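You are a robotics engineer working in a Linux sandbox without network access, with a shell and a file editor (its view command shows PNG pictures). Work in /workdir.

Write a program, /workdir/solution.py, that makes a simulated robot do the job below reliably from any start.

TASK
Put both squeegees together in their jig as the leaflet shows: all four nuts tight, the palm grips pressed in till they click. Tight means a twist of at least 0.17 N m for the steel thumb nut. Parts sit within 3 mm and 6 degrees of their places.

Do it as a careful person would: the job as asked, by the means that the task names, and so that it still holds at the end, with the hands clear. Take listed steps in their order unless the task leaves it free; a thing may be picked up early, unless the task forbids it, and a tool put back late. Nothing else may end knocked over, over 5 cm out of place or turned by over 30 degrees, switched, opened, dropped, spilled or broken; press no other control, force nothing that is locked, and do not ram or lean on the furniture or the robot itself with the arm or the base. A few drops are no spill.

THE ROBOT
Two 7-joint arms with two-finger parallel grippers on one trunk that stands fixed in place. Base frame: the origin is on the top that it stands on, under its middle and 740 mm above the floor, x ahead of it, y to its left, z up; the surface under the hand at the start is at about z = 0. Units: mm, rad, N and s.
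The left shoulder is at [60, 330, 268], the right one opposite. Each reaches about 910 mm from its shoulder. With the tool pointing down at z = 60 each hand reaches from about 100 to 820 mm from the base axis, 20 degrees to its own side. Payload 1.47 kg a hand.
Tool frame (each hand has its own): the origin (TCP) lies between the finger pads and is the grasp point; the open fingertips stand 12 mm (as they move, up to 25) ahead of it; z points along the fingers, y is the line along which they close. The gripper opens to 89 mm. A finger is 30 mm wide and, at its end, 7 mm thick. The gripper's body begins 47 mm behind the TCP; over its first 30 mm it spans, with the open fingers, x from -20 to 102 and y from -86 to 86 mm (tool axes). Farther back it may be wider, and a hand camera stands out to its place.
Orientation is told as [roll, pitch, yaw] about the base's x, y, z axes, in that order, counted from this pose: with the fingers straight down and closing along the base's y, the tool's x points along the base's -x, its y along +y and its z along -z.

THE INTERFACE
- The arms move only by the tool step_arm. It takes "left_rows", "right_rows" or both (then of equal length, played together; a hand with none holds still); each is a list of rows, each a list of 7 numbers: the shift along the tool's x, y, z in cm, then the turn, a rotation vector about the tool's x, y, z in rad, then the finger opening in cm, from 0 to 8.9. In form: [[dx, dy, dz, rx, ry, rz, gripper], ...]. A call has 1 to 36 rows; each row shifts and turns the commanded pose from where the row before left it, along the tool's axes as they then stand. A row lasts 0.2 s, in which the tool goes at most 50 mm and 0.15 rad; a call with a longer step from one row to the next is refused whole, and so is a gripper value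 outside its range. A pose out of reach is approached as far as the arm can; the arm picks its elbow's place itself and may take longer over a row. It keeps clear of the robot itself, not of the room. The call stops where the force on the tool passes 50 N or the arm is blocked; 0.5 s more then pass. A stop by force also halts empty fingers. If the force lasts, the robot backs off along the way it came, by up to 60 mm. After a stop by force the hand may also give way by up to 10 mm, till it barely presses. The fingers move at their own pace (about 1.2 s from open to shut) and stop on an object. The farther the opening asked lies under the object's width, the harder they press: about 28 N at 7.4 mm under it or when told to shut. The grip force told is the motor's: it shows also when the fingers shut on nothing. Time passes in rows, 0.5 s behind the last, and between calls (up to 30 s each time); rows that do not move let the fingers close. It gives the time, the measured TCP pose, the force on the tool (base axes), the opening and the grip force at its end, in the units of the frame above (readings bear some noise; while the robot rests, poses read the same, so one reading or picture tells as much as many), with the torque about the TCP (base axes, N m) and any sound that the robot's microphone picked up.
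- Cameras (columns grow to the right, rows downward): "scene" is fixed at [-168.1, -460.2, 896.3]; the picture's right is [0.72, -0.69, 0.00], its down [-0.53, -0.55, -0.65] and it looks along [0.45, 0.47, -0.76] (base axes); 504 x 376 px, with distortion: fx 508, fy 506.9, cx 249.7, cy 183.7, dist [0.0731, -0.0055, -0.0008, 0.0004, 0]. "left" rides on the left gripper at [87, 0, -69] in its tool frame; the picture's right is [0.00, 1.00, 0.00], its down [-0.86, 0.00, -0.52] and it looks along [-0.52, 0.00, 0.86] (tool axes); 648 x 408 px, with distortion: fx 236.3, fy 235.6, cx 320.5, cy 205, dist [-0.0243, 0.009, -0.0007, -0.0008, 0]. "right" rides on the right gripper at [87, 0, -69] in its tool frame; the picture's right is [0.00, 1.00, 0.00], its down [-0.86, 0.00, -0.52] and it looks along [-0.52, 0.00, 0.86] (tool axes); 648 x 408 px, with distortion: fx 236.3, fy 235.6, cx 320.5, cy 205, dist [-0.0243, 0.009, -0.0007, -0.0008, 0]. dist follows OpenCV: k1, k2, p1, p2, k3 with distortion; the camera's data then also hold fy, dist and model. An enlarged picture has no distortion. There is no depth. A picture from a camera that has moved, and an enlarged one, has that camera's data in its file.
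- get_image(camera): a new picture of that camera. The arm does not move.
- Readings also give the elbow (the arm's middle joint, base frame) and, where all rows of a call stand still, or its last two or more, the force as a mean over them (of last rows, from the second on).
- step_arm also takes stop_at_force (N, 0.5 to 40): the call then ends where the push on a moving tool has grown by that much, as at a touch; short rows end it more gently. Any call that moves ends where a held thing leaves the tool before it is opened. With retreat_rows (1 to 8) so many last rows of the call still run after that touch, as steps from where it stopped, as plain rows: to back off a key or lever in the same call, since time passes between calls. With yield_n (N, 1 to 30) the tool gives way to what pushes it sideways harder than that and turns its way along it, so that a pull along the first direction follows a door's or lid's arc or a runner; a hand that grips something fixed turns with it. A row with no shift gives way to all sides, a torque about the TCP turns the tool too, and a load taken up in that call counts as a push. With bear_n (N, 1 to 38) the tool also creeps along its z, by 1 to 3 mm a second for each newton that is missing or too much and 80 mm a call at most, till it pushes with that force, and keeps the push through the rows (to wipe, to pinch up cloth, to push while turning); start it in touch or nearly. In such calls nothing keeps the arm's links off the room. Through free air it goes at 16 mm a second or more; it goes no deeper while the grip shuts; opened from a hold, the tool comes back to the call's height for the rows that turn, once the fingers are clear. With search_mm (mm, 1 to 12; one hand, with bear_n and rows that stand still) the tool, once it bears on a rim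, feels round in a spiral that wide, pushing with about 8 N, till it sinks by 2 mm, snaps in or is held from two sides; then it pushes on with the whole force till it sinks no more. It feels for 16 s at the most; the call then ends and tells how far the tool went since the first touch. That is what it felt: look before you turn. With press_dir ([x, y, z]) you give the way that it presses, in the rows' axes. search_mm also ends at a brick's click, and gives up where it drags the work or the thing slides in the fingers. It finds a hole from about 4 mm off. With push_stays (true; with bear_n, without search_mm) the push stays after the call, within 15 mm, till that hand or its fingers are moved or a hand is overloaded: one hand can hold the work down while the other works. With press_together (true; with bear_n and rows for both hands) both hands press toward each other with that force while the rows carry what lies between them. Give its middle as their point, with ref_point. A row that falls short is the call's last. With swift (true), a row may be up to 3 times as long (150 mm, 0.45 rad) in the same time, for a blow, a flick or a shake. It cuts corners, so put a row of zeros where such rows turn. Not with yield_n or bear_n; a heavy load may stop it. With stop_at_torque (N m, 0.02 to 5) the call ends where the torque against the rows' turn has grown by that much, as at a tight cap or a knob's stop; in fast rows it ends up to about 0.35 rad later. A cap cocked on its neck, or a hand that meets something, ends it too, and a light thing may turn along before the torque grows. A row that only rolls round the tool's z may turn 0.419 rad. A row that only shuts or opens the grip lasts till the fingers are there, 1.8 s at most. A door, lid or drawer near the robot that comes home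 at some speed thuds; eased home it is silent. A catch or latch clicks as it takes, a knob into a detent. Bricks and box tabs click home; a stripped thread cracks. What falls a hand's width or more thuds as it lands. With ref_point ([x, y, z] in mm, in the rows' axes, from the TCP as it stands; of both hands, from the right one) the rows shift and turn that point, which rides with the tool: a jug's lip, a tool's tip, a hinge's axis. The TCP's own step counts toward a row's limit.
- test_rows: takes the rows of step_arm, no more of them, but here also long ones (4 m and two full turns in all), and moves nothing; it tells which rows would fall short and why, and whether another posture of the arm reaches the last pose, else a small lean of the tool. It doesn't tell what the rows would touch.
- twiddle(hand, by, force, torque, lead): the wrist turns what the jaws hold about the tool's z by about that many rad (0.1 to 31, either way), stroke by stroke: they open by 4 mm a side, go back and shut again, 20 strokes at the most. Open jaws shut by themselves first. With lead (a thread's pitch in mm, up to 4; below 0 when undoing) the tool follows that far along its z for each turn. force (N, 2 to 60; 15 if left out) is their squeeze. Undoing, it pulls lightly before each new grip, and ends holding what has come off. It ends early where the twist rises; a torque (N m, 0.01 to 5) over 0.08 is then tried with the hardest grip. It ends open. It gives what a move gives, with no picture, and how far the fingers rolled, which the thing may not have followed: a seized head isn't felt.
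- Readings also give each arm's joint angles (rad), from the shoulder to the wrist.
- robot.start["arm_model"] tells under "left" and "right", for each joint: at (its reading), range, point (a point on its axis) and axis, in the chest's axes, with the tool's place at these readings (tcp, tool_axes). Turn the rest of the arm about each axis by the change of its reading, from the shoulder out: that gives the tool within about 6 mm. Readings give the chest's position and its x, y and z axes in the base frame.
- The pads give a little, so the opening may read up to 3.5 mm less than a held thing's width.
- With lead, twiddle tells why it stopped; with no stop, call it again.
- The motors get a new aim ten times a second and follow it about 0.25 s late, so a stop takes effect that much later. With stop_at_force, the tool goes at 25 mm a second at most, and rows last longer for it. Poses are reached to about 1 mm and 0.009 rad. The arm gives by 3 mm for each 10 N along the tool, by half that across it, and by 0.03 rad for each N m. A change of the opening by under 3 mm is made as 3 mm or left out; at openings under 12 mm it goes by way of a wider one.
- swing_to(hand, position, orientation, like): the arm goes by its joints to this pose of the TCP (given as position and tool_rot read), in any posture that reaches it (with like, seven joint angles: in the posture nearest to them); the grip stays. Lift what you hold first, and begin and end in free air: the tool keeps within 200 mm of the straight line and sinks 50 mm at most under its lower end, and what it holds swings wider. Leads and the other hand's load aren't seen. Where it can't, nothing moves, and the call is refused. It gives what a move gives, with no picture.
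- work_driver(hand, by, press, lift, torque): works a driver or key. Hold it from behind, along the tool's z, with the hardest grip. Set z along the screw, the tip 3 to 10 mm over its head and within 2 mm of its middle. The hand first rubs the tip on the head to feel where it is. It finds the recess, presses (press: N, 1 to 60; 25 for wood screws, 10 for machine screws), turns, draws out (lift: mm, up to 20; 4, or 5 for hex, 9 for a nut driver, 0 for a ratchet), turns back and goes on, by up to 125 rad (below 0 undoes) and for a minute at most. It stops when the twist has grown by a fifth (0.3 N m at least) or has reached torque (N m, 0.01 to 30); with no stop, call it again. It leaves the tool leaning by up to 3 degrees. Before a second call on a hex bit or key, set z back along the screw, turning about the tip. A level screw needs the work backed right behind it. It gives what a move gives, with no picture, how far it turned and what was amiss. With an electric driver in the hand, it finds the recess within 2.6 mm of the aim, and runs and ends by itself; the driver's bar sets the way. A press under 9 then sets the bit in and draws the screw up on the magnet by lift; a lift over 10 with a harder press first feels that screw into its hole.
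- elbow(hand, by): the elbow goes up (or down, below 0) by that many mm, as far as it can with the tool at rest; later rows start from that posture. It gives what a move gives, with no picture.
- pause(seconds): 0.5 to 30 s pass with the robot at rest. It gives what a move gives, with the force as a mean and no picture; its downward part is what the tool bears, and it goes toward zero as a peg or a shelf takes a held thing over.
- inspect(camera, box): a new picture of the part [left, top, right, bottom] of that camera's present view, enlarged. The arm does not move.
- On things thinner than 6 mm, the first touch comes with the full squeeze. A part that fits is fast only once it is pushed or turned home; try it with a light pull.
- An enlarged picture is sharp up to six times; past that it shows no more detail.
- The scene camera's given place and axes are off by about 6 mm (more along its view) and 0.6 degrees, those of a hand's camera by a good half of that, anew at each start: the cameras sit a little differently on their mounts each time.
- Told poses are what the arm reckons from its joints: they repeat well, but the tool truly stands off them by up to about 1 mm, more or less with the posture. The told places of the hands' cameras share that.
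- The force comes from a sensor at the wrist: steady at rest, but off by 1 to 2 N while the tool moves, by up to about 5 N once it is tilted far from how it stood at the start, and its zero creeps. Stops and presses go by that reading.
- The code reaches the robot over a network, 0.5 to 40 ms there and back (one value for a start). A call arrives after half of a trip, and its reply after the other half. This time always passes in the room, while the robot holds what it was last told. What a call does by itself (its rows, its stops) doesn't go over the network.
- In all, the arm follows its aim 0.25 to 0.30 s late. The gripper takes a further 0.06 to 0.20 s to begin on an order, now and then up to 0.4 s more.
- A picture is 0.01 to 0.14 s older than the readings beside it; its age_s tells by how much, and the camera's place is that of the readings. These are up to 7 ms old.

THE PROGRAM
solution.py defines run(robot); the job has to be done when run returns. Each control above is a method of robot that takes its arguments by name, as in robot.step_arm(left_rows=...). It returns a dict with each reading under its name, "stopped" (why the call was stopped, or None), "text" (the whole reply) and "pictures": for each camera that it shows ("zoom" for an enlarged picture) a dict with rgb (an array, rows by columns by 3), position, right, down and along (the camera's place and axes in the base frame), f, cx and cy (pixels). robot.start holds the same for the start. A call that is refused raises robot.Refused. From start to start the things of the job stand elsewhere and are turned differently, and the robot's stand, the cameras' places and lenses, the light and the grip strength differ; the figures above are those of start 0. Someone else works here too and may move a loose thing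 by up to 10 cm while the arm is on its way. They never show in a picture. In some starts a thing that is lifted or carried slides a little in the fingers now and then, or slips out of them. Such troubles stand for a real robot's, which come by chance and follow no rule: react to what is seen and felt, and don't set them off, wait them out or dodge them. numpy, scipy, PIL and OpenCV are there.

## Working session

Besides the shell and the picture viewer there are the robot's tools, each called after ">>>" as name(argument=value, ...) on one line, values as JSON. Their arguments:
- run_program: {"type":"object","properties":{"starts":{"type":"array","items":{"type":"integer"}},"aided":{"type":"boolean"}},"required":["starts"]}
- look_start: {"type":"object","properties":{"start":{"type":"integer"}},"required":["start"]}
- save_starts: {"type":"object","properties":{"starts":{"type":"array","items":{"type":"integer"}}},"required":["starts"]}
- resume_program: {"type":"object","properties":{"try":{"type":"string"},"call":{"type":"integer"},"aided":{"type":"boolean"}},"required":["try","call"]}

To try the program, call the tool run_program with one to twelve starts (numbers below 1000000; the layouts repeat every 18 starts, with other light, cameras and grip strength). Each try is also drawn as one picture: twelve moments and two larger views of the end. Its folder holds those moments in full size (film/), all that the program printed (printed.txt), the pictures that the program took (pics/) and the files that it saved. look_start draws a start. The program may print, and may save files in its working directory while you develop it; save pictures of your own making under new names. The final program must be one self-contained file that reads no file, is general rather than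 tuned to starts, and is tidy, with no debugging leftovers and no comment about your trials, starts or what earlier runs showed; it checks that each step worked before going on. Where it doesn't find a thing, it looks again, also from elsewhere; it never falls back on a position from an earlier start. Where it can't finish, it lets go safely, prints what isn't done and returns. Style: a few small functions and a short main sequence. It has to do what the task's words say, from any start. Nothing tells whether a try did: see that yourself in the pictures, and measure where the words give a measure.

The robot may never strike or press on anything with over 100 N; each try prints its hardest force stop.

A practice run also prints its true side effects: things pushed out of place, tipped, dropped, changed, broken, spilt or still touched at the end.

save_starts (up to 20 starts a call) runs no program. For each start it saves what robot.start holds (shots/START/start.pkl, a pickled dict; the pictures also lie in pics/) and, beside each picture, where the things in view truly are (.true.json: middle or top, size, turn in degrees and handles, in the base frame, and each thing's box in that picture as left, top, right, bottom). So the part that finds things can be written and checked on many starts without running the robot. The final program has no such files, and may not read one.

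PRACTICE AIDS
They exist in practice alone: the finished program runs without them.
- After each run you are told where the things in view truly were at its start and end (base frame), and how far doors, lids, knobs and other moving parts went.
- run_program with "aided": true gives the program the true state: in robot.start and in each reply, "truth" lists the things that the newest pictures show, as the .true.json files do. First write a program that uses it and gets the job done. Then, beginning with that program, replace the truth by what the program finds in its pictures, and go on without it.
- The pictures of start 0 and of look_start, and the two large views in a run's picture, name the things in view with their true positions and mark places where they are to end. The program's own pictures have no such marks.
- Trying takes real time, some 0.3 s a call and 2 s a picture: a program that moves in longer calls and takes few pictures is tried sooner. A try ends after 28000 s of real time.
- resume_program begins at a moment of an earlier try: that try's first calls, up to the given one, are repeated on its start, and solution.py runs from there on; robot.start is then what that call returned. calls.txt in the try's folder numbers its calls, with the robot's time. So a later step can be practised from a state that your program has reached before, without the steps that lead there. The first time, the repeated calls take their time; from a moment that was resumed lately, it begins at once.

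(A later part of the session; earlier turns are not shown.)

View /workdir/v/scenes2.png

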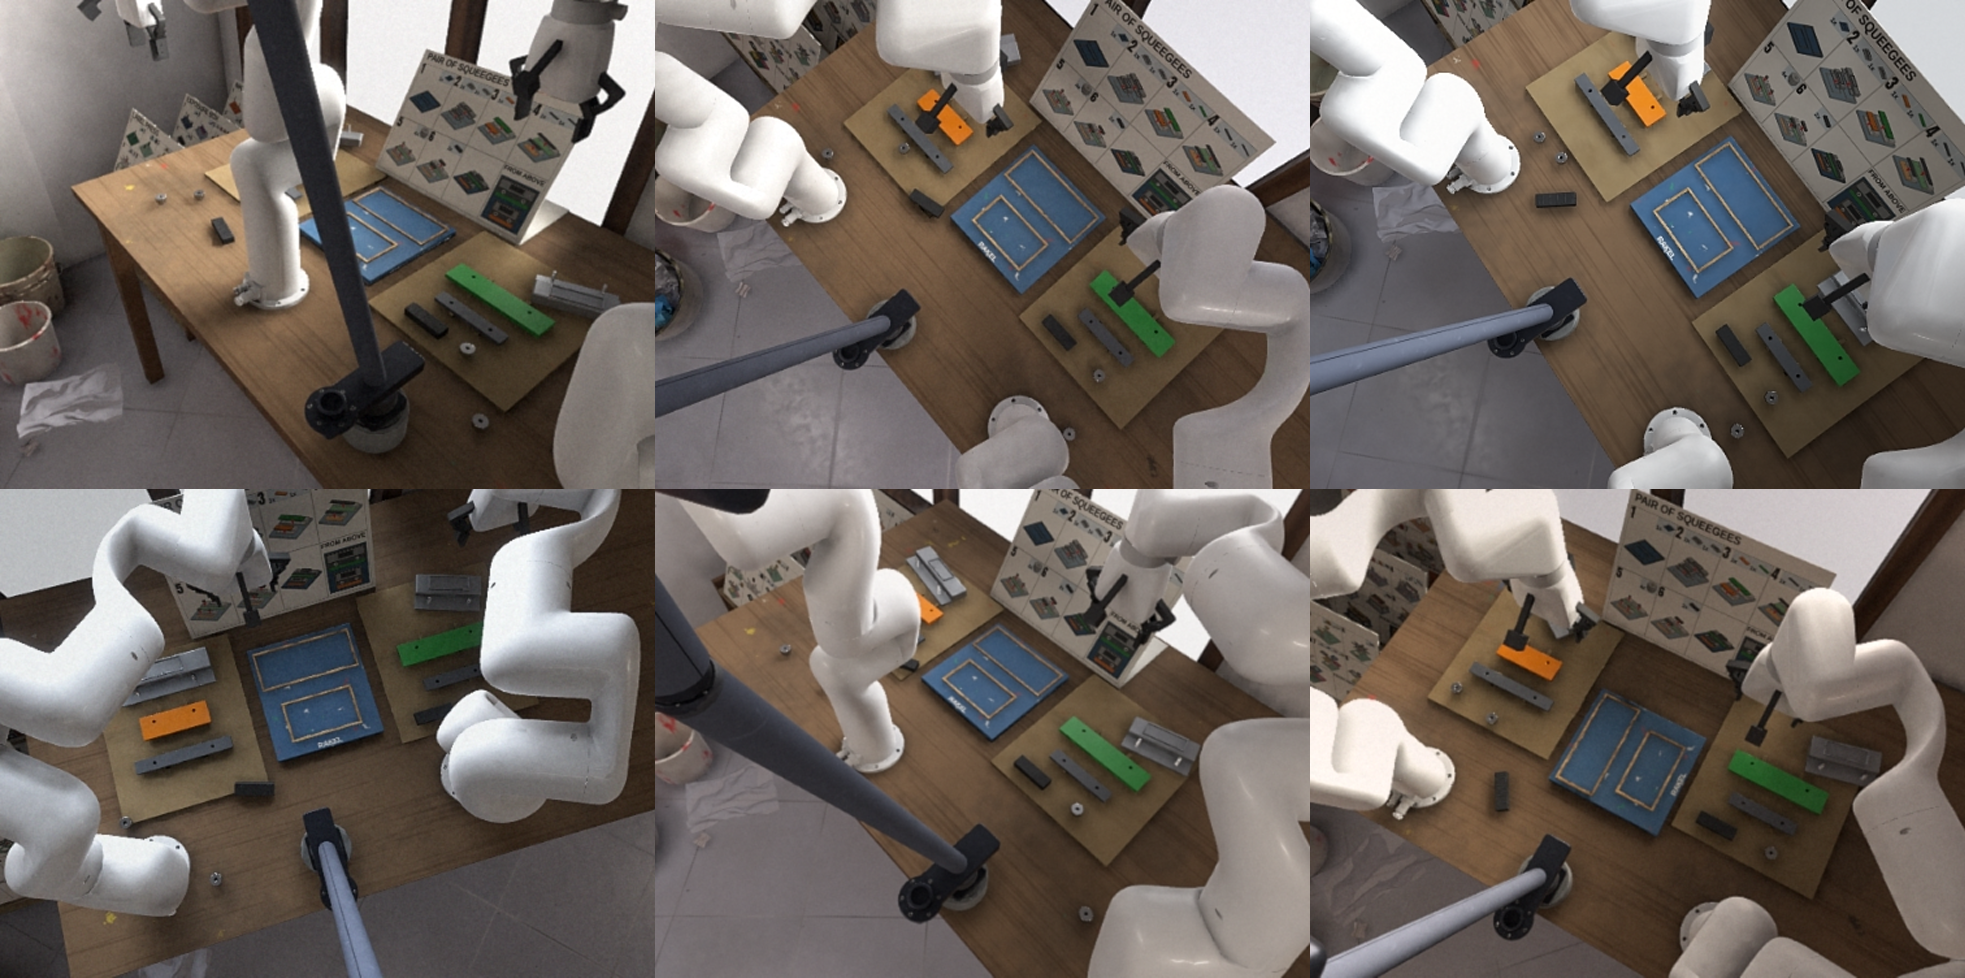

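```bash
cd /workdir; cat > base.py <<'E'
import numpy as np, cv2
from scipy.spatial.transform import Rotation as Rot
R0 = np.diag([-1.0, 1.0, -1.0])
def rot_of(rpy): return Rot.from_euler('xyz', rpy).as_matrix() @ R0
def down(yaw, pitch=0.0): return Rot.from_euler('z', yaw).as_matrix() @ Rot.from_euler('y', pitch).as_matrix() @ R0
def rows_to(p0, R_0, p1, R_1, g, step=45.0, turn=0.14):
    rv = Rot.from_matrix(R_0.T @ R_1).as_rotvec()
    n = max(1, int(np.ceil(max(np.linalg.norm(p1-p0)/step, np.linalg.norm(rv)/turn))))
    rows=[]; R=R_0
    for i in range(n):
        rows.append([*(R.T@(p1-p0)/n/10), *(rv/n), g]); R = R @ Rot.from_rotvec(rv/n).as_matrix()
    return [[float(x) for x in r] for r in rows]
class B:
    def __init__(s, robot): s.r=robot; s.last=robot.start
    def pose(s,h): return np.array(s.last[h+'_position']), rot_of(s.last[h+'_tool_rot'])
    def go(s,h,p,R,g=8.9,**k):
        p0,Ra=s.pose(h)
        rows=rows_to(p0,Ra,np.array(p,float),R,g)
        for i in range(0,len(rows),36):
            s.last=s.r.step_arm(**{h+'_rows':rows[i:i+36]},**k)
        return s.last
def save(name,pic): cv2.imwrite(name, pic['rgb'][:,:,::-1])
def project(pic,P):
    d=np.array(P,float)-pic['position']
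    z=d@pic['along']; return np.array([pic['cx']+pic['f']*(d@pic['right'])/z, pic['cy']+pic.get('fy',pic['f'])*(d@pic['down'])/z]).T
E
cat base.py > solution.py; cat >> solution.py <<'E'
def run(robot):
    b=B(robot)
    r=b.go('left',[330,300,300],down(0))
    print(r['text']); print({k:(v if k!='pictures' else list(v)) for k,v in r.items() if k!='text'})
    r=b.go('right',[400,-50,260],down(0,-0.5))
    print(r['text'])
    r=robot.get_image(camera='right'); pic=r['pictures']['right']; save('leaf.png',pic)
    print(r['text'])
    for i,(y,z) in enumerate([(100,200),(-200,200),(100,70),(-200,70)]):
        x=662+(z-133)*0.45
        u,v=project(pic,[x,-47+(y+50)*0.68,z])
        r=robot.inspect(camera='right',box=[int(u-100),int(v-65),int(u+100),int(v+65)])
        print(r['text'], {k:(v if k!='rgb' else v.shape) for k,v in r['pictures']['zoom'].items()})
        cv2.imwrite(f'leaf{i}.png', r['pictures']['zoom']['rgb'][::-1,::-1,::-1])
E
```

```text
(no output)
```

>>> run_program(starts=[0], aided=true)

```text
start 0: the program ran to its end; ended at 3 s after 7 calls; force stops 0; side effects: none; picture: runs/002_start0/film.png
truly, at the start (base frame, mm): squeegee jig middle [370.0, -20.0, 12.0], turned -90.0 degrees; long squeegee holder middle [513.0, 352.0, 25.0], turned 69.0 degrees; green squeegee rubber middle [389.0, -315.0, 20.0], turned -90.0 degrees; long clamp strip middle [314.0, 275.0, 19.0], turned -90.0 degrees; short squeegee holder middle [488.0, -315.0, 25.0], turned -90.0 degrees; orange squeegee rubber middle [389.0, 275.0, 20.0], turned -90.0 degrees; short clamp strip middle [314.0, -315.0, 19.0], turned -90.0 degrees; steel thumb nut middle [151.0, 229.0, 9.0], turned -22.0 degrees; steel thumb nut middle [233.0, 362.0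, 17.0], turned -22.0 degrees; palm grip middle [234.0, 147.0, 16.0], turned 144.0 degrees; steel thumb nut middle [250.0, -360.0, 17.0], turned -90.0 degrees; steel thumb nut middle [243.0, -459.0, 17.0], turned 104.0 degrees; palm grip middle [250.0, -245.0, 16.0], turned -90.0 degrees; squeegees parts board middle [380.0, -315.0, 8.0], turned -90.0 degrees; squeegees parts board middle [380.0, 275.0, 8.0], turned -90.0 degrees; leaflet middle [662.0, -47.0, 133.0], turned -89.0 degrees
truly, at the end (base frame, mm): squeegee jig middle [370.0, -20.0, 12.0], turned -90.0 degrees; long squeegee holder middle [513.0, 352.0, 25.0], turned 69.0 degrees; green squeegee rubber middle [389.0, -315.0, 20.0], turned -90.0 degrees; long clamp strip middle [314.0, 275.0, 19.0], turned -90.0 degrees; short squeegee holder middle [488.0, -315.0, 25.0], turned -90.0 degrees; orange squeegee rubber middle [389.0, 275.0, 20.0], turned -90.0 degrees; short clamp strip middle [314.0, -315.0, 19.0], turned -90.0 degrees; steel thumb nut middle [151.0, 229.0, 9.0], turned -22.0 degrees; steel thumb nut middle [233.0, 362.0, 17.0], turned -22.0 degrees; palm grip middle [234.0, 147.0, 16.0], turned 144.0 degrees; palm grip middle [250.0, -245.0, 16.0], turned -90.0 degrees; squeegees parts board middle [380.0, 275.0, 8.0], turned -90.0 degrees; leaflet middle [662.0, -47.0, 133.0], turned -89.0 degrees; squeegees parts board middle [380.0, -315.0, 8.0], turned -90.0 degrees
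.0, 16.0], 'yaw': -90.0, 'tilt': 0, 'foot_top_z': [8.0, 24.0]}, {'name': 'squeegees parts board', 'centre': [380.0, -315.0, 8.0], 'size': [300.0, 340.0, 15.0], 'yaw': -90.0, 'tilt': 0, 'foot_top_z': [0.0, 15.0]}, {'name': 'squeegees parts board', 'centre': [380.0, 275.0, 8.0], 'size': [300.0, 340.0, 15.0], 'yaw': -90.0, 'tilt': 0, 'foot_top_z': [0.0, 15.0]}, {'name': 'leaflet', 'centre': [662.0, -47.0, 133.0], 'size': [420.0, 193.0, 265.0], 'yaw': -89.0, 'tilt': 0, 'foot_top_z': [0.0, 265.0]}], 'pictures': []}
t: 2.9
left_position: [329.9, 299.8, 300.0]
left_tool_rot: [0.0, 0.0, 0.002]
left_contact_force: [-0.2, -0.1, 0.0]
left_wrist_torque: [0.01, -0.02, 0.0]
left_width: 88.8
left_grasp_force: 0.0
left_joint angles: [0.831, -0.852, -0.483, 2.429, -0.358, 1.508, -2.62]
left_elbow: [-50.1, 487.1, 495.9]
right_position: [399.8, -49.6, 260.3]
right_tool_rot: [-0.004, -0.499, -0.002]
right_contact_force: [0.1, 0.2, 0.1]
right_wrist_torque: [0.01, 0.03, 0.0]
right_width: 88.8
right_grasp_force: 0.0
right_joint angles: [1.395, -0.391, -0.504, 2.398, -0.757, 0.904, -1.817]
right_elbow: [73.1, -403.1, 555.8]
right joints allow a turn about the tool's z of: [6.109, -1.396]
chest position: [-0.0, -0.2, 268.2]
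chest axes: [[1.0, 0.0, 0.0], [0.0, 1.0, 0.0], [0.0, 0.0, 1.0]]
taken
3.09 times; it has an f, cx and cy of its own {'position': array([289.6, -49.8, 278.3]), 'right': array([ 0.0028,  1.    , -0.0025]), 'down': array([5.043e-01, 7.000e-04, 8.635e-01]), 'along': array([ 0.8635, -0.0037, -0.5043]), 'f': 729.4, 'cx': 120.6, 'cy': -52.7, 'age_s': 0.097, 'rgb': (411, 648, 3)}
3.09 times; it has an f, cx and cy of its own {'position': array([289.5, -49.9, 278.1]), 'right': array([ 0.0025,  1.    , -0.0023]), 'down': array([5.043e-01, 7.000e-04, 8.635e-01]), 'along': array([ 0.8635, -0.0034, -0.5043]), 'f': 731.2, 'cx': 513.7, 'cy': -52.9, 'age_s': 0.117, 'rgb': (411, 648, 3)}
3.11 times; it has an f, cx and cy of its own {'position': array([289.6, -50. , 277.8]), 'right': array([ 0.0028,  1.    , -0.002 ]), 'down': array([5.039e-01, 3.000e-04, 8.637e-01]), 'along': array([ 0.8637, -0.0033, -0.5039]), 'f': 735.3, 'cx': 126.2, 'cy': 217.6, 'age_s': 0.114, 'rgb': (411, 648, 3)}
3.12 times; it has an f, cx and cy of its own {'position': array([289.5, -50.1, 277.6]), 'right': array([ 0.0026,  1.    , -0.0016]), 'down': array([0.5038, 0.    , 0.8638]), 'along': array([ 0.8638, -0.003 , -0.5038]), 'f': 737.2, 'cx': 505.3, 'cy': 217.6, 'age_s': 0.111, 'rgb': (411, 648, 3)}
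```

```bash
cd /workdir; ls runs/002_start0 runs/002_start0/*/; cat runs/002_start0/calls.txt; python3 -c "
import cv2, numpy as np
d='runs/002_start0/'
I=[cv2.imread(d+f'leaf{i}.png') for i in range(4)]
cv2.imwrite('v/leaf.png',np.vstack([np.hstack(I[:2]),np.hstack(I[2:])]))"
```

```text
runs/002_start0:
calls.txt
film
film.png
leaf.png
leaf0.png
leaf1.png
leaf2.png
leaf3.png
pics
printed.txt
solution.py

runs/002_start0/film/:
00_0s.png
01_0s.png
02_0s.png
03_0s.png
04_0s.png
05_0s.png
06_3s.png
07_3s.png
08_3s.png
09_3s.png
10_3s.png
11_3s.png

runs/002_start0/pics/:
000_left.json
000_left.png
000_right.json
000_right.png
000_scene.json
000_scene.png
003_right.json
003_right.png
004_zoom.json
004_zoom.png
005_zoom.json
005_zoom.png
006_zoom.json
006_zoom.png
007_zoom.json
007_zoom.png
1 1.6 s step_arm
2 2.9 s step_arm
3 3.0 s get_image
4 3.0 s inspect
5 3.0 s inspect
6 3.0 s inspect
7 3.1 s inspect
```

View /workdir/v/leaf.png

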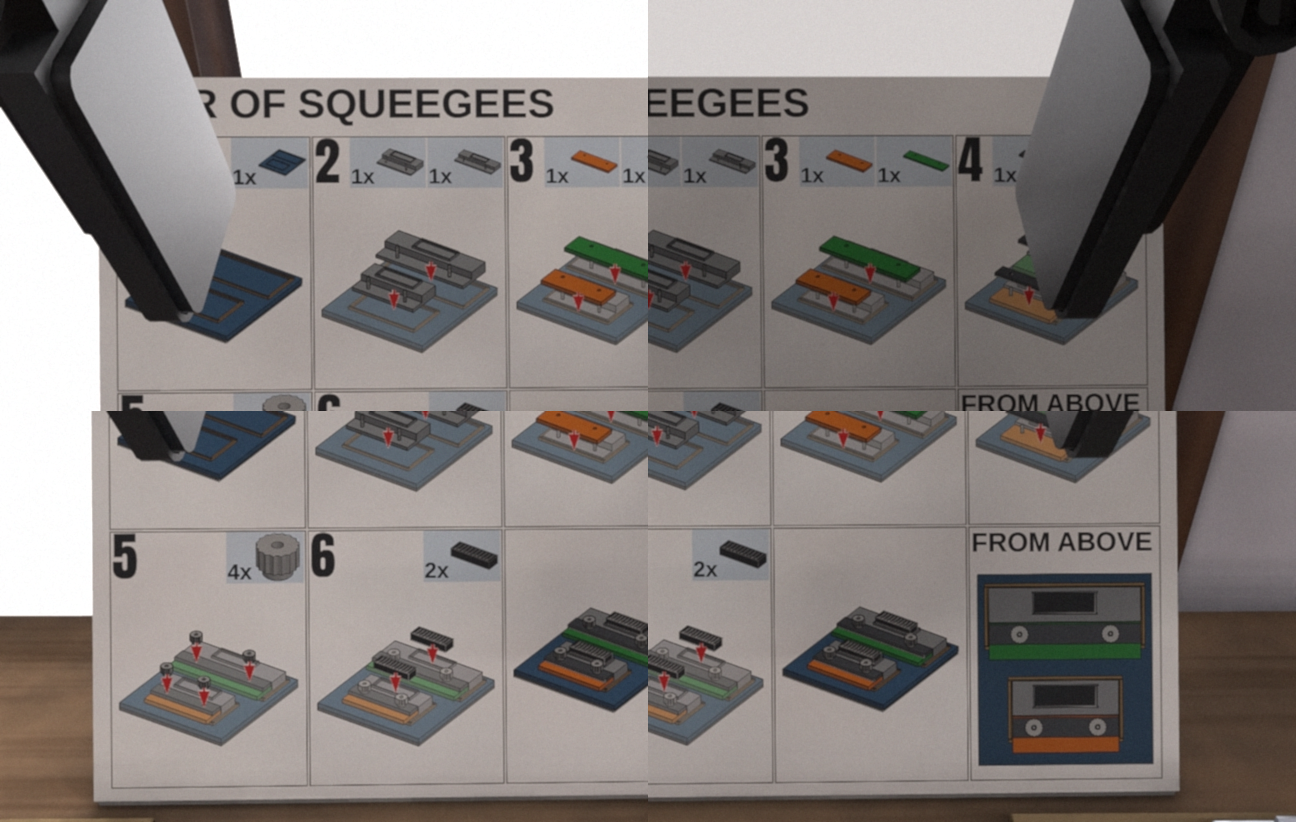

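View /workdir/runs/002_start0/film.png

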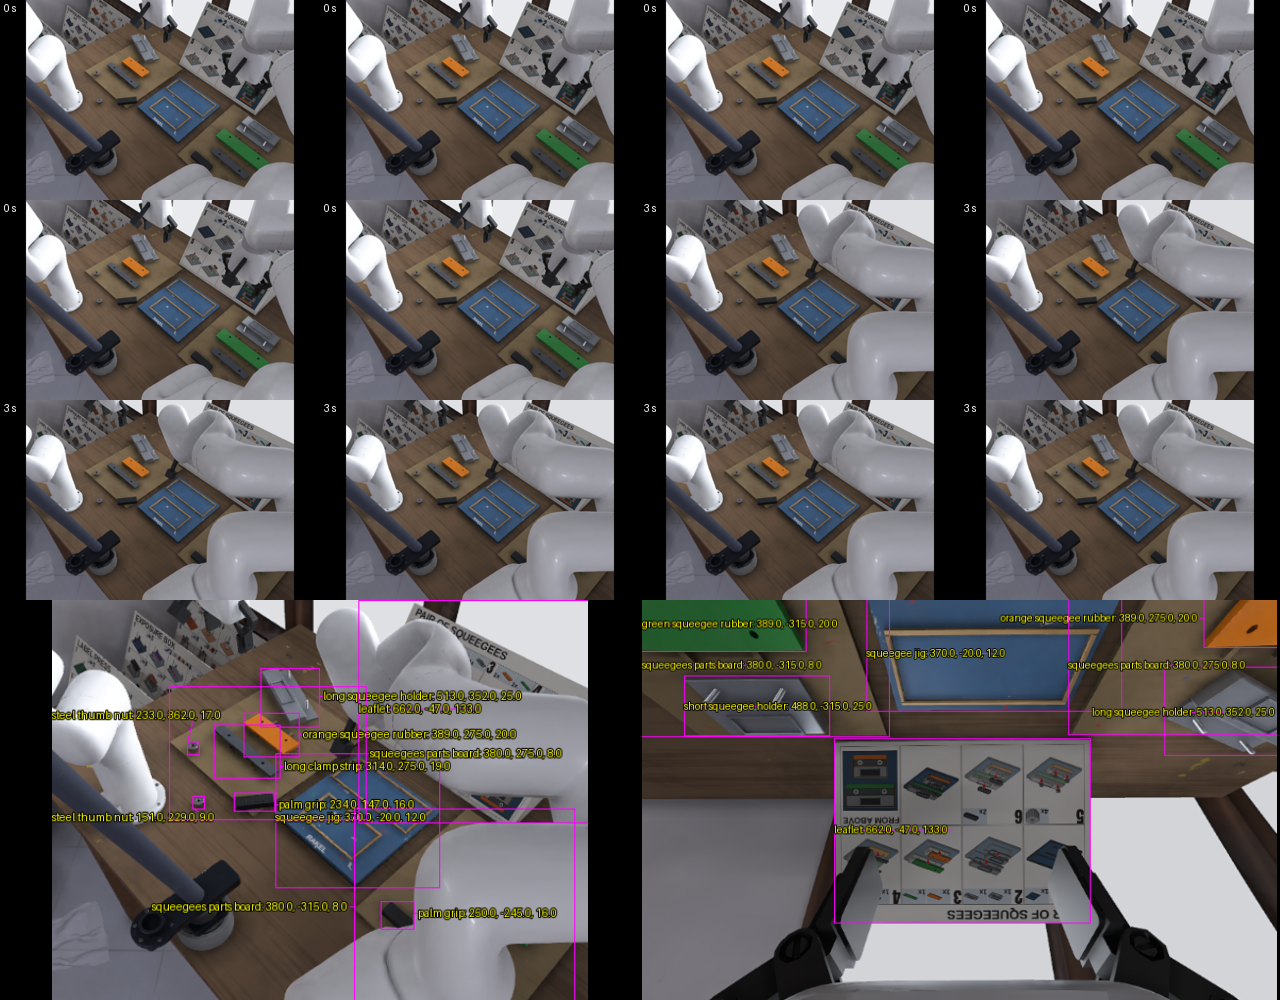

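```bash
cd /workdir; cat >> base.py <<'E'
CAM=np.array([87.,0,-69]); CAM_PITCH=np.arctan2(0.5163,0.8564)
def zoom_at(b,h,P,w,name=None):
    b.last=b.r.pause(seconds=1.0)
    p,R=b.pose(h)
    pic=dict(position=p+R@CAM,right=R@[0,1,0],down=R@[-0.8564,0,-0.5163],along=R@[-0.5163,0,0.8564],f=236.3,cx=320.5,cy=205)
    u,v=project(pic,P); z=(np.array(P)-pic['position'])@pic['along']
    hw=max(54,236.3*w/2/z); hh=hw*408/648
    r=b.r.inspect(camera=h,box=[int(max(0,u-hw)),int(max(0,v-hh)),int(min(648,u+hw)),int(min(408,v+hh))])
    z=r['pictures']['zoom']
    if name: cv2.imwrite(name, z['rgb'][::-1,::-1,::-1])
    return z
def cam_over(b,h,P,d,yaw=0,pitch=CAM_PITCH,g=8.9):
    R=down(yaw,pitch); al=R@[-0.5163,0,0.8564]
    b.go(h,np.array(P)-al*d-R@CAM,R,g)
E
cat base.py > solution.py; cat >> solution.py <<'E'
def run(robot):
    b=B(robot)
    b.go('left',[330,300,300],down(0))
    b.go('right',[440,-150,200],down(0,-0.5))
    zoom_at(b,'right',[635,-200,70],140,'a0.png')
    zoom_at(b,'right',[680,-200,180],140,'a1.png')
    b.go('right',[400,-150,300],down(0))
    cam_over(b,'right',[370,-20,20],260); zoom_at(b,'right',[370,-20,20],400,'b0.png')
    cam_over(b,'right',[488,-315,30],200); zoom_at(b,'right',[488,-315,30],170,'b1.png')
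    cam_over(b,'right',[488,-315,30],200,0,0); zoom_at(b,'right',[488,-315,30],170,'b2.png')
    cam_over(b,'right',[350,-315,20],200); zoom_at(b,'right',[350,-315,20],240,'b3.png')
    cam_over(b,'right',[250,-300,20],200); zoom_at(b,'right',[250,-360,20],60,'b4.png');  zoom_at(b,'right',[250,-245,20],110,'b5.png')
    b.go('right',[400,-250,300],down(0))
    b.go('right',[400,-250,150],down(0,-0.3))
    zoom_at(b,'right',[488,-315,30],170,'c0.png')
    b.go('right',[330,-250,110],down(1.2,-0.0))
    zoom_at(b,'right',[370,-20,20],300,'c1.png')
    b.go('right',[400,-250,150],down(0))
    b.go('right',[400,-420,80],down(1.57,-0.4))
    zoom_at(b,'right',[488,-315,25],120,'c2.png')
    zoom_at(b,'right',[350,-370,15],160,'c3.png')
    zoom_at(b,'right',[250,-360,15],60,'c4.png')
    zoom_at(b,'right',[250,-245,15],100,'c5.png')
E
cat > mont.py <<'E'
import cv2, numpy as np, sys
out,cols=sys.argv[1],int(sys.argv[2])
I=[cv2.imread(f) for f in sys.argv[3:]]
H=max(i.shape[0] for i in I); W=max(i.shape[1] for i in I)
rows=(len(I)+cols-1)//cols
M=np.zeros((rows*H,cols*W,3),np.uint8)
for k,i in enumerate(I):
    M[k//cols*H:k//cols*H+i.shape[0],k%cols*W:k%cols*W+i.shape[1]]=i
    cv2.putText(M,sys.argv[3+k].split('/')[-1][:-4],(k%cols*W+4,k//cols*H+14),0,0.5,(0,255,255),1)
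cv2.imwrite(out,M)
E
```

```text
(no output)
```

>>> run_program(starts=[0], aided=true)

```text
start 0: the program crashed; ended at 43 s after 39 calls; force stops 0; side effects: none; picture: runs/003_start0/film.png
truly, at the start (base frame, mm): squeegee jig middle [370.0, -20.0, 12.0], turned -90.0 degrees; long squeegee holder middle [513.0, 352.0, 25.0], turned 69.0 degrees; green squeegee rubber middle [389.0, -315.0, 20.0], turned -90.0 degrees; long clamp strip middle [314.0, 275.0, 19.0], turned -90.0 degrees; short squeegee holder middle [488.0, -315.0, 25.0], turned -90.0 degrees; orange squeegee rubber middle [389.0, 275.0, 20.0], turned -90.0 degrees; short clamp strip middle [314.0, -315.0, 19.0], turned -90.0 degrees; steel thumb nut middle [151.0, 229.0, 9.0], turned -22.0 degrees; steel thumb nut middle [233.0, 362.0, 17.0], turned -22.0 degrees; palm grip middle [234.0, 147.0, 16.0], turned 144.0 degrees; steel thumb nut middle [250.0, -360.0, 17.0], turned -90.0 degrees; steel thumb nut middle [243.0, -459.0, 17.0], turned 104.0 degrees; palm grip middle [250.0, -245.0, 16.0], turned -90.0 degrees; squeegees parts board middle [380.0, -315.0, 8.0], turned -90.0 degrees; squeegees parts board middle [380.0, 275.0, 8.0], turned -90.0 degrees; leaflet middle [662.0, -47.0, 133.0], turned -89.0 degrees
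truly, at the end (base frame, mm): squeegee jig middle [370.0, -20.0, 12.0], turned -90.0 degrees; long squeegee holder middle [513.0, 352.0, 25.0], turned 69.0 degrees; green squeegee rubber middle [389.0, -315.0, 20.0], turned -90.0 degrees; long clamp strip middle [314.0, 275.0, 19.0], turned -90.0 degrees; short squeegee holder middle [488.0, -315.0, 25.0], turned -90.0 degrees; orange squeegee rubber middle [389.0, 275.0, 20.0], turned -90.0 degrees; short clamp strip middle [314.0, -315.0, 19.0], turned -90.0 degrees; steel thumb nut middle [151.0, 229.0, 9.0], turned -22.0 degrees; steel thumb nut middle [233.0, 362.0, 17.0], turned -22.0 degrees; palm grip middle [234.0, 147.0, 16.0], turned 144.0 degrees; palm grip middle [250.0, -245.0, 16.0], turned -90.0 degrees; squeegees parts board middle [380.0, -315.0, 8.0], turned -90.0 degrees; squeegees parts board middle [380.0, 275.0, 8.0], turned -90.0 degrees; leaflet middle [662.0, -47.0, 133.0], turned -89.0 degrees
Traceback (most recent call last):
  File "solution.py", line 61, in run
    zoom_at(b,'right',[250,-360,15],60,'c4.png')
    ~~~~~~~^^^^^^^^^^^^^^^^^^^^^^^^^^^^^^^^^^^^^
  File "solution.py", line 33, in zoom_at
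    r=b.r.inspect(camera=h,box=[int(max(0,u-hw)),int(max(0,v-hh)),int(min(648,u+hw)),int(min(408,v+hh))])
Refused: -39 is not a number from 0 to 408
```

```bash
cd /workdir; d=runs/003_start0; python3 mont.py v/m1.png 2 $d/a0.png $d/a1.png $d/b0.png $d/b1.png $d/b2.png $d/b3.png; python3 mont.py v/m2.png 2 $d/b4.png $d/b5.png $d/c0.png $d/c1.png $d/c2.png $d/c3.png
```

```text
(no output)
```

View /workdir/v/m1.png

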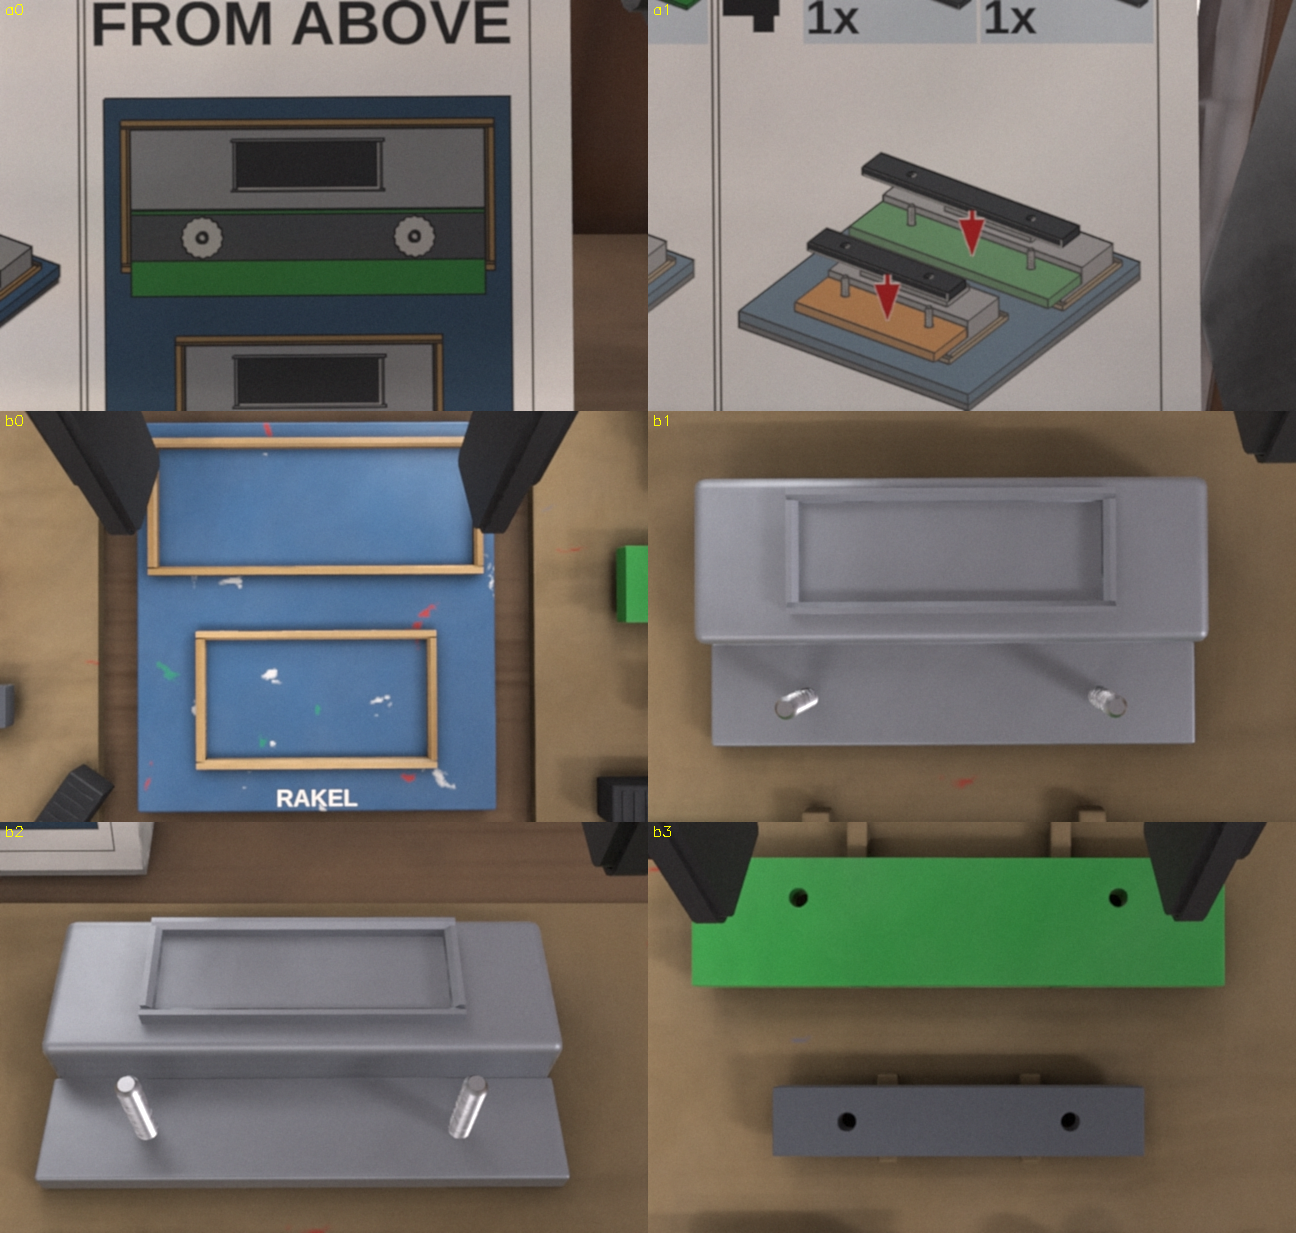

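View /workdir/v/m2.png

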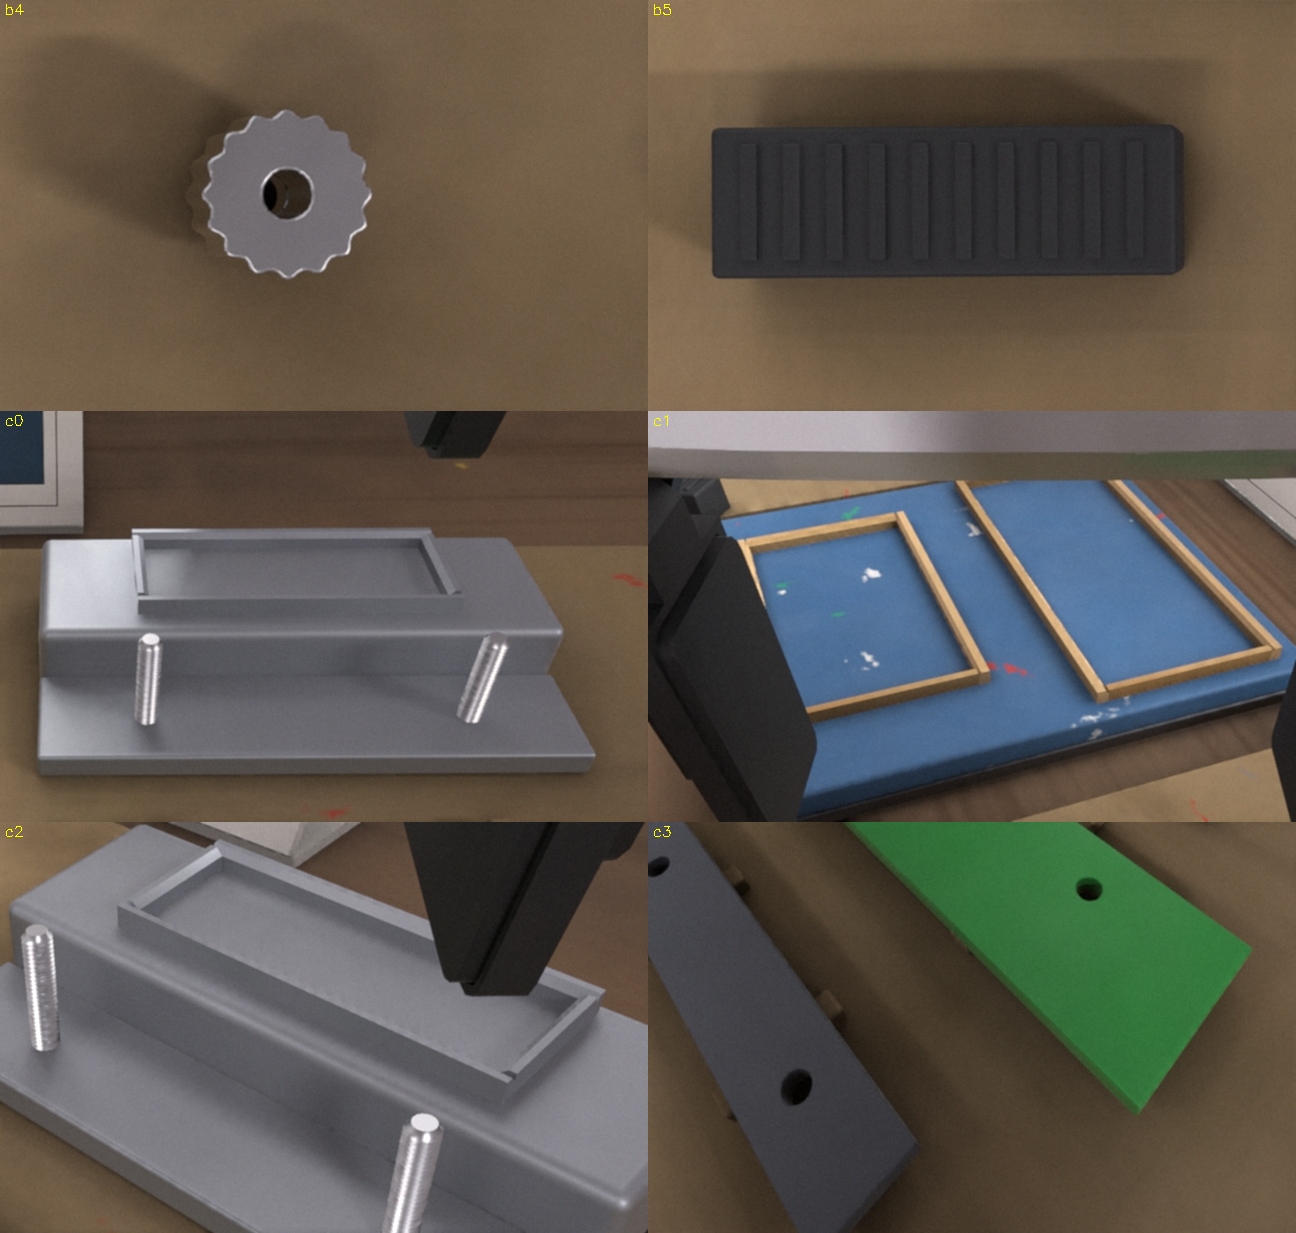

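```bash
cd /workdir; cat base.py > solution.py; cat >> solution.py <<'E'
import time
def test(b,h,poses,g=4.0):
    p,R=b.pose(h); rows=[]
    for q,S in poses:
        rows+=rows_to(p,R,np.array(q,float),S,g,step=1000,turn=1.5); p,R=np.array(q,float),S
    t=time.time()
    try:
        r=b.r.test_rows(**{h+'_rows':rows})
    except b.r.Refused as e:
        return 'REFUSED '+str(e)
    return {k:v for k,v in r.items() if k not in('truth',)}, round(time.time()-t,2)
def run(robot):
    b=B(robot)
    print(test(b,'right',[([400,-200,100],down(0))]))
    print(test(b,'right',[([400,-200,100],down(0)),([900,-200,100],down(0))]))
    print(test(b,'right',[([400,-200,100],down(0)),([400,-200,100],down(2.0))]))
    print(test(b,'right',[([400,-200,100],down(0)),([400,-200,100],down(-2.0))]))
    print(test(b,'right',[([400,-200,100],down(0)),([400,-200,100],down(-2.0)),([400,-200,100],down(-4.0))]))
    print(test(b,'right',[([400,-200,100],down(0)),([400,150,300],down(0))]))
    print(test(b,'right',[([400,-400,100],down(0)),([128,-401,25],down(0))]))
    print(test(b,'right',[([400,-400,100],down(-1.57)),([200,-470,100],down(-2.4,0.5)),([128,-401,25],down(-2.4,0.5))]))
    # accuracy of moves
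    for P in ([400,-200,150],[400,-200,100],[402,-200,100],[402,-200.5,100],[300,-100,100]):
        r=b.go('right',P,down(0)); print(P,r['right_position'],r['right_tool_rot'],r['t'])
        for k in range(3):
            r=b.last=robot.pause(seconds=0.5); print('    ',r['right_position'],r['right_tool_rot'],r['right_contact_force'])
    for k in range(3):
        r=b.last=robot.step_arm(right_rows=[[0,0,0,0,0,0,8.9]]); print('  zero  ',r['right_position'],r['right_tool_rot'])
    for g in (6,4.8,2.6,0):
        r=b.last=robot.step_arm(right_rows=[[0,0,0,0,0,0,g]]); print(g,r['t'],r['right_width'],r['right_grasp_force'],r['right_position'])
        r=robot.get_image(camera='right'); save(f'g{g}.png',r['pictures']['right'])
    # fingertip height for each opening: touch the bare table
    b.go('right',[200,-100,60],down(0),0)
    for g in (0,2.4,4.5,6.0,8.9):
        b.go('right',[200,-100,40],down(0),g); b.last=robot.step_arm(right_rows=[[0,0,0,0,0,0,g]]*6)
        r=b.last=robot.step_arm(right_rows=[[0,0,0.1,0,0,0,g]]*34,stop_at_force=3)
        r2=b.last=robot.pause(seconds=0.5)
        print(g,r['stopped'],r['right_position'],r['right_contact_force'],r2['right_position'],r2['right_contact_force'],r2['right_width'])
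    print(r['text'])
E
```

```text
(no output)
```

>>> run_program(starts=[0])

```text
start 0: the program ran to its end; ended at 72 s after 60 calls; force stops 0; side effects: none; picture: runs/004_start0/film.png
truly, at the start (base frame, mm): squeegee jig middle [370.0, -20.0, 12.0], turned -90.0 degrees; long squeegee holder middle [513.0, 352.0, 25.0], turned 69.0 degrees; green squeegee rubber middle [389.0, -315.0, 20.0], turned -90.0 degrees; long clamp strip middle [314.0, 275.0, 19.0], turned -90.0 degrees; short squeegee holder middle [488.0, -315.0, 25.0], turned -90.0 degrees; orange squeegee rubber middle [389.0, 275.0, 20.0], turned -90.0 degrees; short clamp strip middle [314.0, -315.0, 19.0], turned -90.0 degrees; steel thumb nut middle [151.0, 229.0, 9.0], turned -22.0 degrees; steel thumb nut middle [233.0, 362.0, 17.0], turned -22.0 degrees; palm grip middle [234.0, 147.0, 16.0], turned 144.0 degrees; steel thumb nut middle [250.0, -360.0, 17.0], turned -90.0 degrees; steel thumb nut middle [243.0, -459.0, 17.0], turned 104.0 degrees; palm grip middle [250.0, -245.0, 16.0], turned -90.0 degrees; squeegees parts board middle [380.0, -315.0, 8.0], turned -90.0 degrees; squeegees parts board middle [380.0, 275.0, 8.0], turned -90.0 degrees; leaflet middle [662.0, -47.0, 133.0], turned -89.0 degrees
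truly, at the end (base frame, mm): squeegee jig middle [370.0, -20.0, 12.0], turned -90.0 degrees; long squeegee holder middle [513.0, 352.0, 25.0], turned 69.0 degrees; green squeegee rubber middle [389.0, -315.0, 20.0], turned -90.0 degrees; long clamp strip middle [314.0, 275.0, 19.0], turned -90.0 degrees; short squeegee holder middle [488.0, -315.0, 25.0], turned -90.0 degrees; orange squeegee rubber middle [389.0, 275.0, 20.0], turned -90.0 degrees; short clamp strip middle [314.0, -315.0, 19.0], turned -90.0 degrees; steel thumb nut middle [151.0, 229.0, 9.0], turned -22.0 degrees; steel thumb nut middle [233.0, 362.0, 17.0], turned -22.0 degrees; palm grip middle [234.0, 147.0, 16.0], turned 144.0 degrees; steel thumb nut middle [250.0, -360.0, 17.0], turned -90.0 degrees; palm grip middle [250.0, -245.0, 16.0], turned -90.0 degrees; squeegees parts board middle [380.0, -315.0, 8.0], turned -90.0 degrees; squeegees parts board middle [380.0, 275.0, 8.0], turned -90.0 degrees; leaflet middle [662.0, -47.0, 133.0], turned -89.0 degrees
 0.0] [0.0, -0.2, 0.0]
  zero   [300.3, -100.6, 99.5] [-0.005, -0.002, 0.0]
  zero   [300.2, -100.6, 99.5] [-0.005, -0.002, 0.0]
  zero   [300.2, -100.6, 99.5] [-0.005, -0.002, 0.0]
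6 24.0 60.0 0.1 [300.2, -100.6, 99.5]
4.8 25.2 48.0 0.0 [300.2, -100.6, 99.4]
2.6 26.4 26.0 0.1 [300.2, -100.6, 99.4]
0 27.7 0.0 22.2 [300.2, -100.6, 99.3]
0 stopped in row 17 (right hand): the force on the tool changed by as much as was asked; the commanded pose now lies on the row's line, as far along as the tool got [199.9, -99.8, 24.5] [0.0, -0.2, 0.7] [199.8, -99.7, 24.5] [0.1, -0.2, 0.1] 0.0
2.4 stopped in row 17 (right hand): the force on the tool changed by as much as was asked; the commanded pose now lies on the row's line, as far along as the tool got [200.4, -100.1, 25.3] [0.3, -0.1, 1.0] [200.4, -100.1, 25.3] [0.3, -0.1, 0.9] 24.0
4.5 stopped in row 19 (right hand): the force on the tool changed by as much as was asked; the commanded pose now lies on the row's line, as far along as the tool got [200.1, -100.1, 23.7] [0.0, -0.2, 0.5] [200.1, -100.1, 23.7] [0.0, 0.0, 0.5] 44.8
6.0 stopped in row 21 (right hand): the force on the tool changed by as much as was asked; the commanded pose now lies on the row's line, as far along as the tool got [199.8, -99.8, 21.2] [-0.4, 0.0, 0.9] [199.8, -99.9, 21.2] [0.0, 0.0, 0.8] 60.0
8.9 stopped in row 29 (right hand): the force on the tool changed by as much as was asked; the commanded pose now lies on the row's line, as far along as the tool got [199.7, -99.9, 12.5] [0.2, -0.4, 1.0] [199.8, -99.8, 12.5] [0.0, -0.3, 0.5] 88.8
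t: 71.0
left_position: [375.0, 113.6, 311.7]
left_tool_rot: [0.0, 0.0, 0.001]
left_contact_force: [0.0, 0.0, 0.0]
left_wrist_torque: [0.0, 0.0, 0.0]
left_width: 88.8
left_grasp_force: 0.0
left_joint angles: [1.058, -0.36, -0.384, 2.133, -0.136, 1.347, -2.412]
left_elbow: [49.0, 390.0, 559.1]
right_position: [199.7, -99.9, 12.5]
right_tool_rot: [-0.007, -0.004, 0.0]
right_contact_force: [0.2, -0.4, 1.0]
right_wrist_torque: [0.02, 0.03, 0.01]
right_width: 88.8
right_grasp_force: 0.0
right_joint angles: [1.723, -0.141, -0.791, 2.944, -0.347, 0.318, -1.874]
right_elbow: [97.9, -329.1, 563.0]
right joints allow a turn about the tool's z of: [5.236, -1.745]
chest position: [-0.0, -0.2, 268.2]
chest axes: [[1.0, 0.0, 0.0], [0.0, 1.0, 0.0], [0.0, 0.0, 1.0]]
stopped in row 29 (right hand): the force on the tool changed by as much as was asked; the commanded pose now lies on the row's line, as far along as the tool got
```

```bash
cd /workdir; d=runs/004_start0; head -32 $d/printed.txt | cut -c1-1200; python3 mont.py v/m1.png 2 $d/g6.png $d/g4.8.png $d/g2.6.png $d/g0.png
```

```text
({'stopped': None, 'text': 'every row is in reach', 'every row is in reach': '', 'pictures': {}}, 0.11)
({'stopped': None, 'text': 'right hand would fall short: row 2 (row 2: joint 1 at its end (1 is at the shoulder); short by 136.0 mm and 0.0 rad; no clear posture reaches the last pose from here)', 'right hand would fall short': 'row 2 (row 2: joint 1 at its end (1 is at the shoulder); short by 136.0 mm and 0.0 rad; no clear posture reaches the last pose from here)', 'pictures': {}}, 0.4)
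({'stopped': None, 'text': 'right hand would fall short: row 3 (row 3: joint 2, 7 at its end (1 is at the shoulder); short by 2.0 mm and 0.733 rad; another posture of the arm reaches the last pose)', 'right hand would fall short': 'row 3 (row 3: joint 2, 7 at its end (1 is at the shoulder); short by 2.0 mm and 0.733 rad; another posture of the arm reaches the last pose)', 'pictures': {}}, 0.34)
({'stopped': None, 'text': 'every row is in reach', 'every row is in reach': '', 'pictures': {}}, 0.09)
({'stopped': None, 'text': 'every row is in reach', 'every row is in reach': '', 'pictures': {}}, 0.1)
({'stopped': None, 'text': 'right hand would fall short: row 2 (row 2: the arm would meet the other arm; short by 141.0 mm and 0.0 rad; no clear posture reaches the last pose from here; it does with the tool turned by [0.367, 0.367, 0.0] rad about the base axes)', 'right hand would fall short': 'row 2 (row 2: the arm would meet the other arm; short by 141.0 mm and 0.0 rad; no clear posture reaches the last pose from here; it does with the tool turned by [0.367, 0.367, 0.0] rad about the base axes)', 'pictures': {}}, 0.34)
({'stopped': None, 'text': 'right hand would fall short: row 2 (row 2: joint 4 at its end (1 is at the shoulder); short by 91.0 mm and 0.0 rad; no clear posture reaches the last pose from here)', 'right hand would fall short': 'row 2 (row 2: joint 4 at its end (1 is at the shoulder); short by 91.0 mm and 0.0 rad; no clear posture reaches the last pose from here)', 'pictures': {}}, 0.32)
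({'stopped': None, 'text': "right hand would fall short: row 4 (row 4: the arm would meet the robot's body; short by 69.0 mm and 0.0 rad; no clear posture reaches the last pose from here)", 'right hand would fall short': "row 4 (row 4: the arm would meet the robot's body; short by 69.0 mm and 0.0 rad; no clear posture reaches the last pose from here)", 'pictures': {}}, 0.39)
[400, -200, 150] [399.4, -200.5, 150.0] [-0.004, 0.002, -0.002] 1.4
     [399.7, -200.4, 150.5] [0.0, 0.0, -0.002] [0.0, -0.1, 0.1]
     [399.7, -200.4, 150.5] [-0.002, 0.0, -0.002] [-0.4, 0.0, -0.2]
     [399.7, -200.4, 150.5] [-0.002, 0.0, -0.002] [-0.1, -0.1, 0.1]
[400, -200, 100] [400.6, -199.9, 99.9] [-0.002, 0.0, -0.002] 5.4
     [400.4, -199.6, 100.1] [0.0, 0.0, -0.002] [0.0, -0.1, 0.2]
     [400.4, -199.6, 100.1] [-0.002, 0.0, -0.002] [0.2, -0.2, 0.0]
     [400.4, -199.6, 100.1] [-0.002, 0.0, -0.002] [0.0, 0.0, 0.2]
[402, -200, 100] [402.3, -200.1, 100.1] [0.005, -0.005, 0.005] 9.2
     [402.0, -199.7, 100.1] [0.005, -0.007, 0.007] [0.3, -0.1, 0.3]
     [402.1, -199.7, 100.1] [0.005, -0.007, 0.007] [0.0, 0.0, 0.2]
     [402.1, -199.7, 100.1] [0.005, -0.007, 0.007] [0.0, 0.0, -0.1]
[402, -200.5, 100] [401.4, -200.2, 99.0] [0.005, 0.007, -0.002] 13.0
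     [401.4, -200.3, 99.1] [0.005, 0.007, -0.002] [0.1, -0.1, -0.1]
     [401.4, -200.3, 99.1] [0.005, 0.007, -0.002] [0.1, -0.2, 0.1]
     [401.4, -200.3, 99.1] [0.005, 0.007, -0.002] [0.1, -0.1, 0.2]
[300, -100, 100] [299.7, -99.8, 99.3] [-0.005, -0.002, -0.002] 17.3
     [300.2, -100.6, 99.5] [-0.005, -0.002, 0.0] [0.1, -0.2, -0.1]
     [300.3, -100.6, 99.5] [-0.005, -0.002, 0.0] [0.0, -0.2, -0.1]
     [300.2, -100.6, 99.5] [-0.005, -0.002, 0.0] [0.0, -0.2, 0.0]
  zero   [300.3, -100.6, 99.5] [-0.005, -0.002, 0.0]
  zero   [300.2, -100.6, 99.5] [-0.005, -0.002, 0.0]
  zero   [300.2, -100.6, 99.5] [-0.005, -0.002, 0.0]
6 24.0 60.0 0.1 [300.2, -100.6, 99.5]
```

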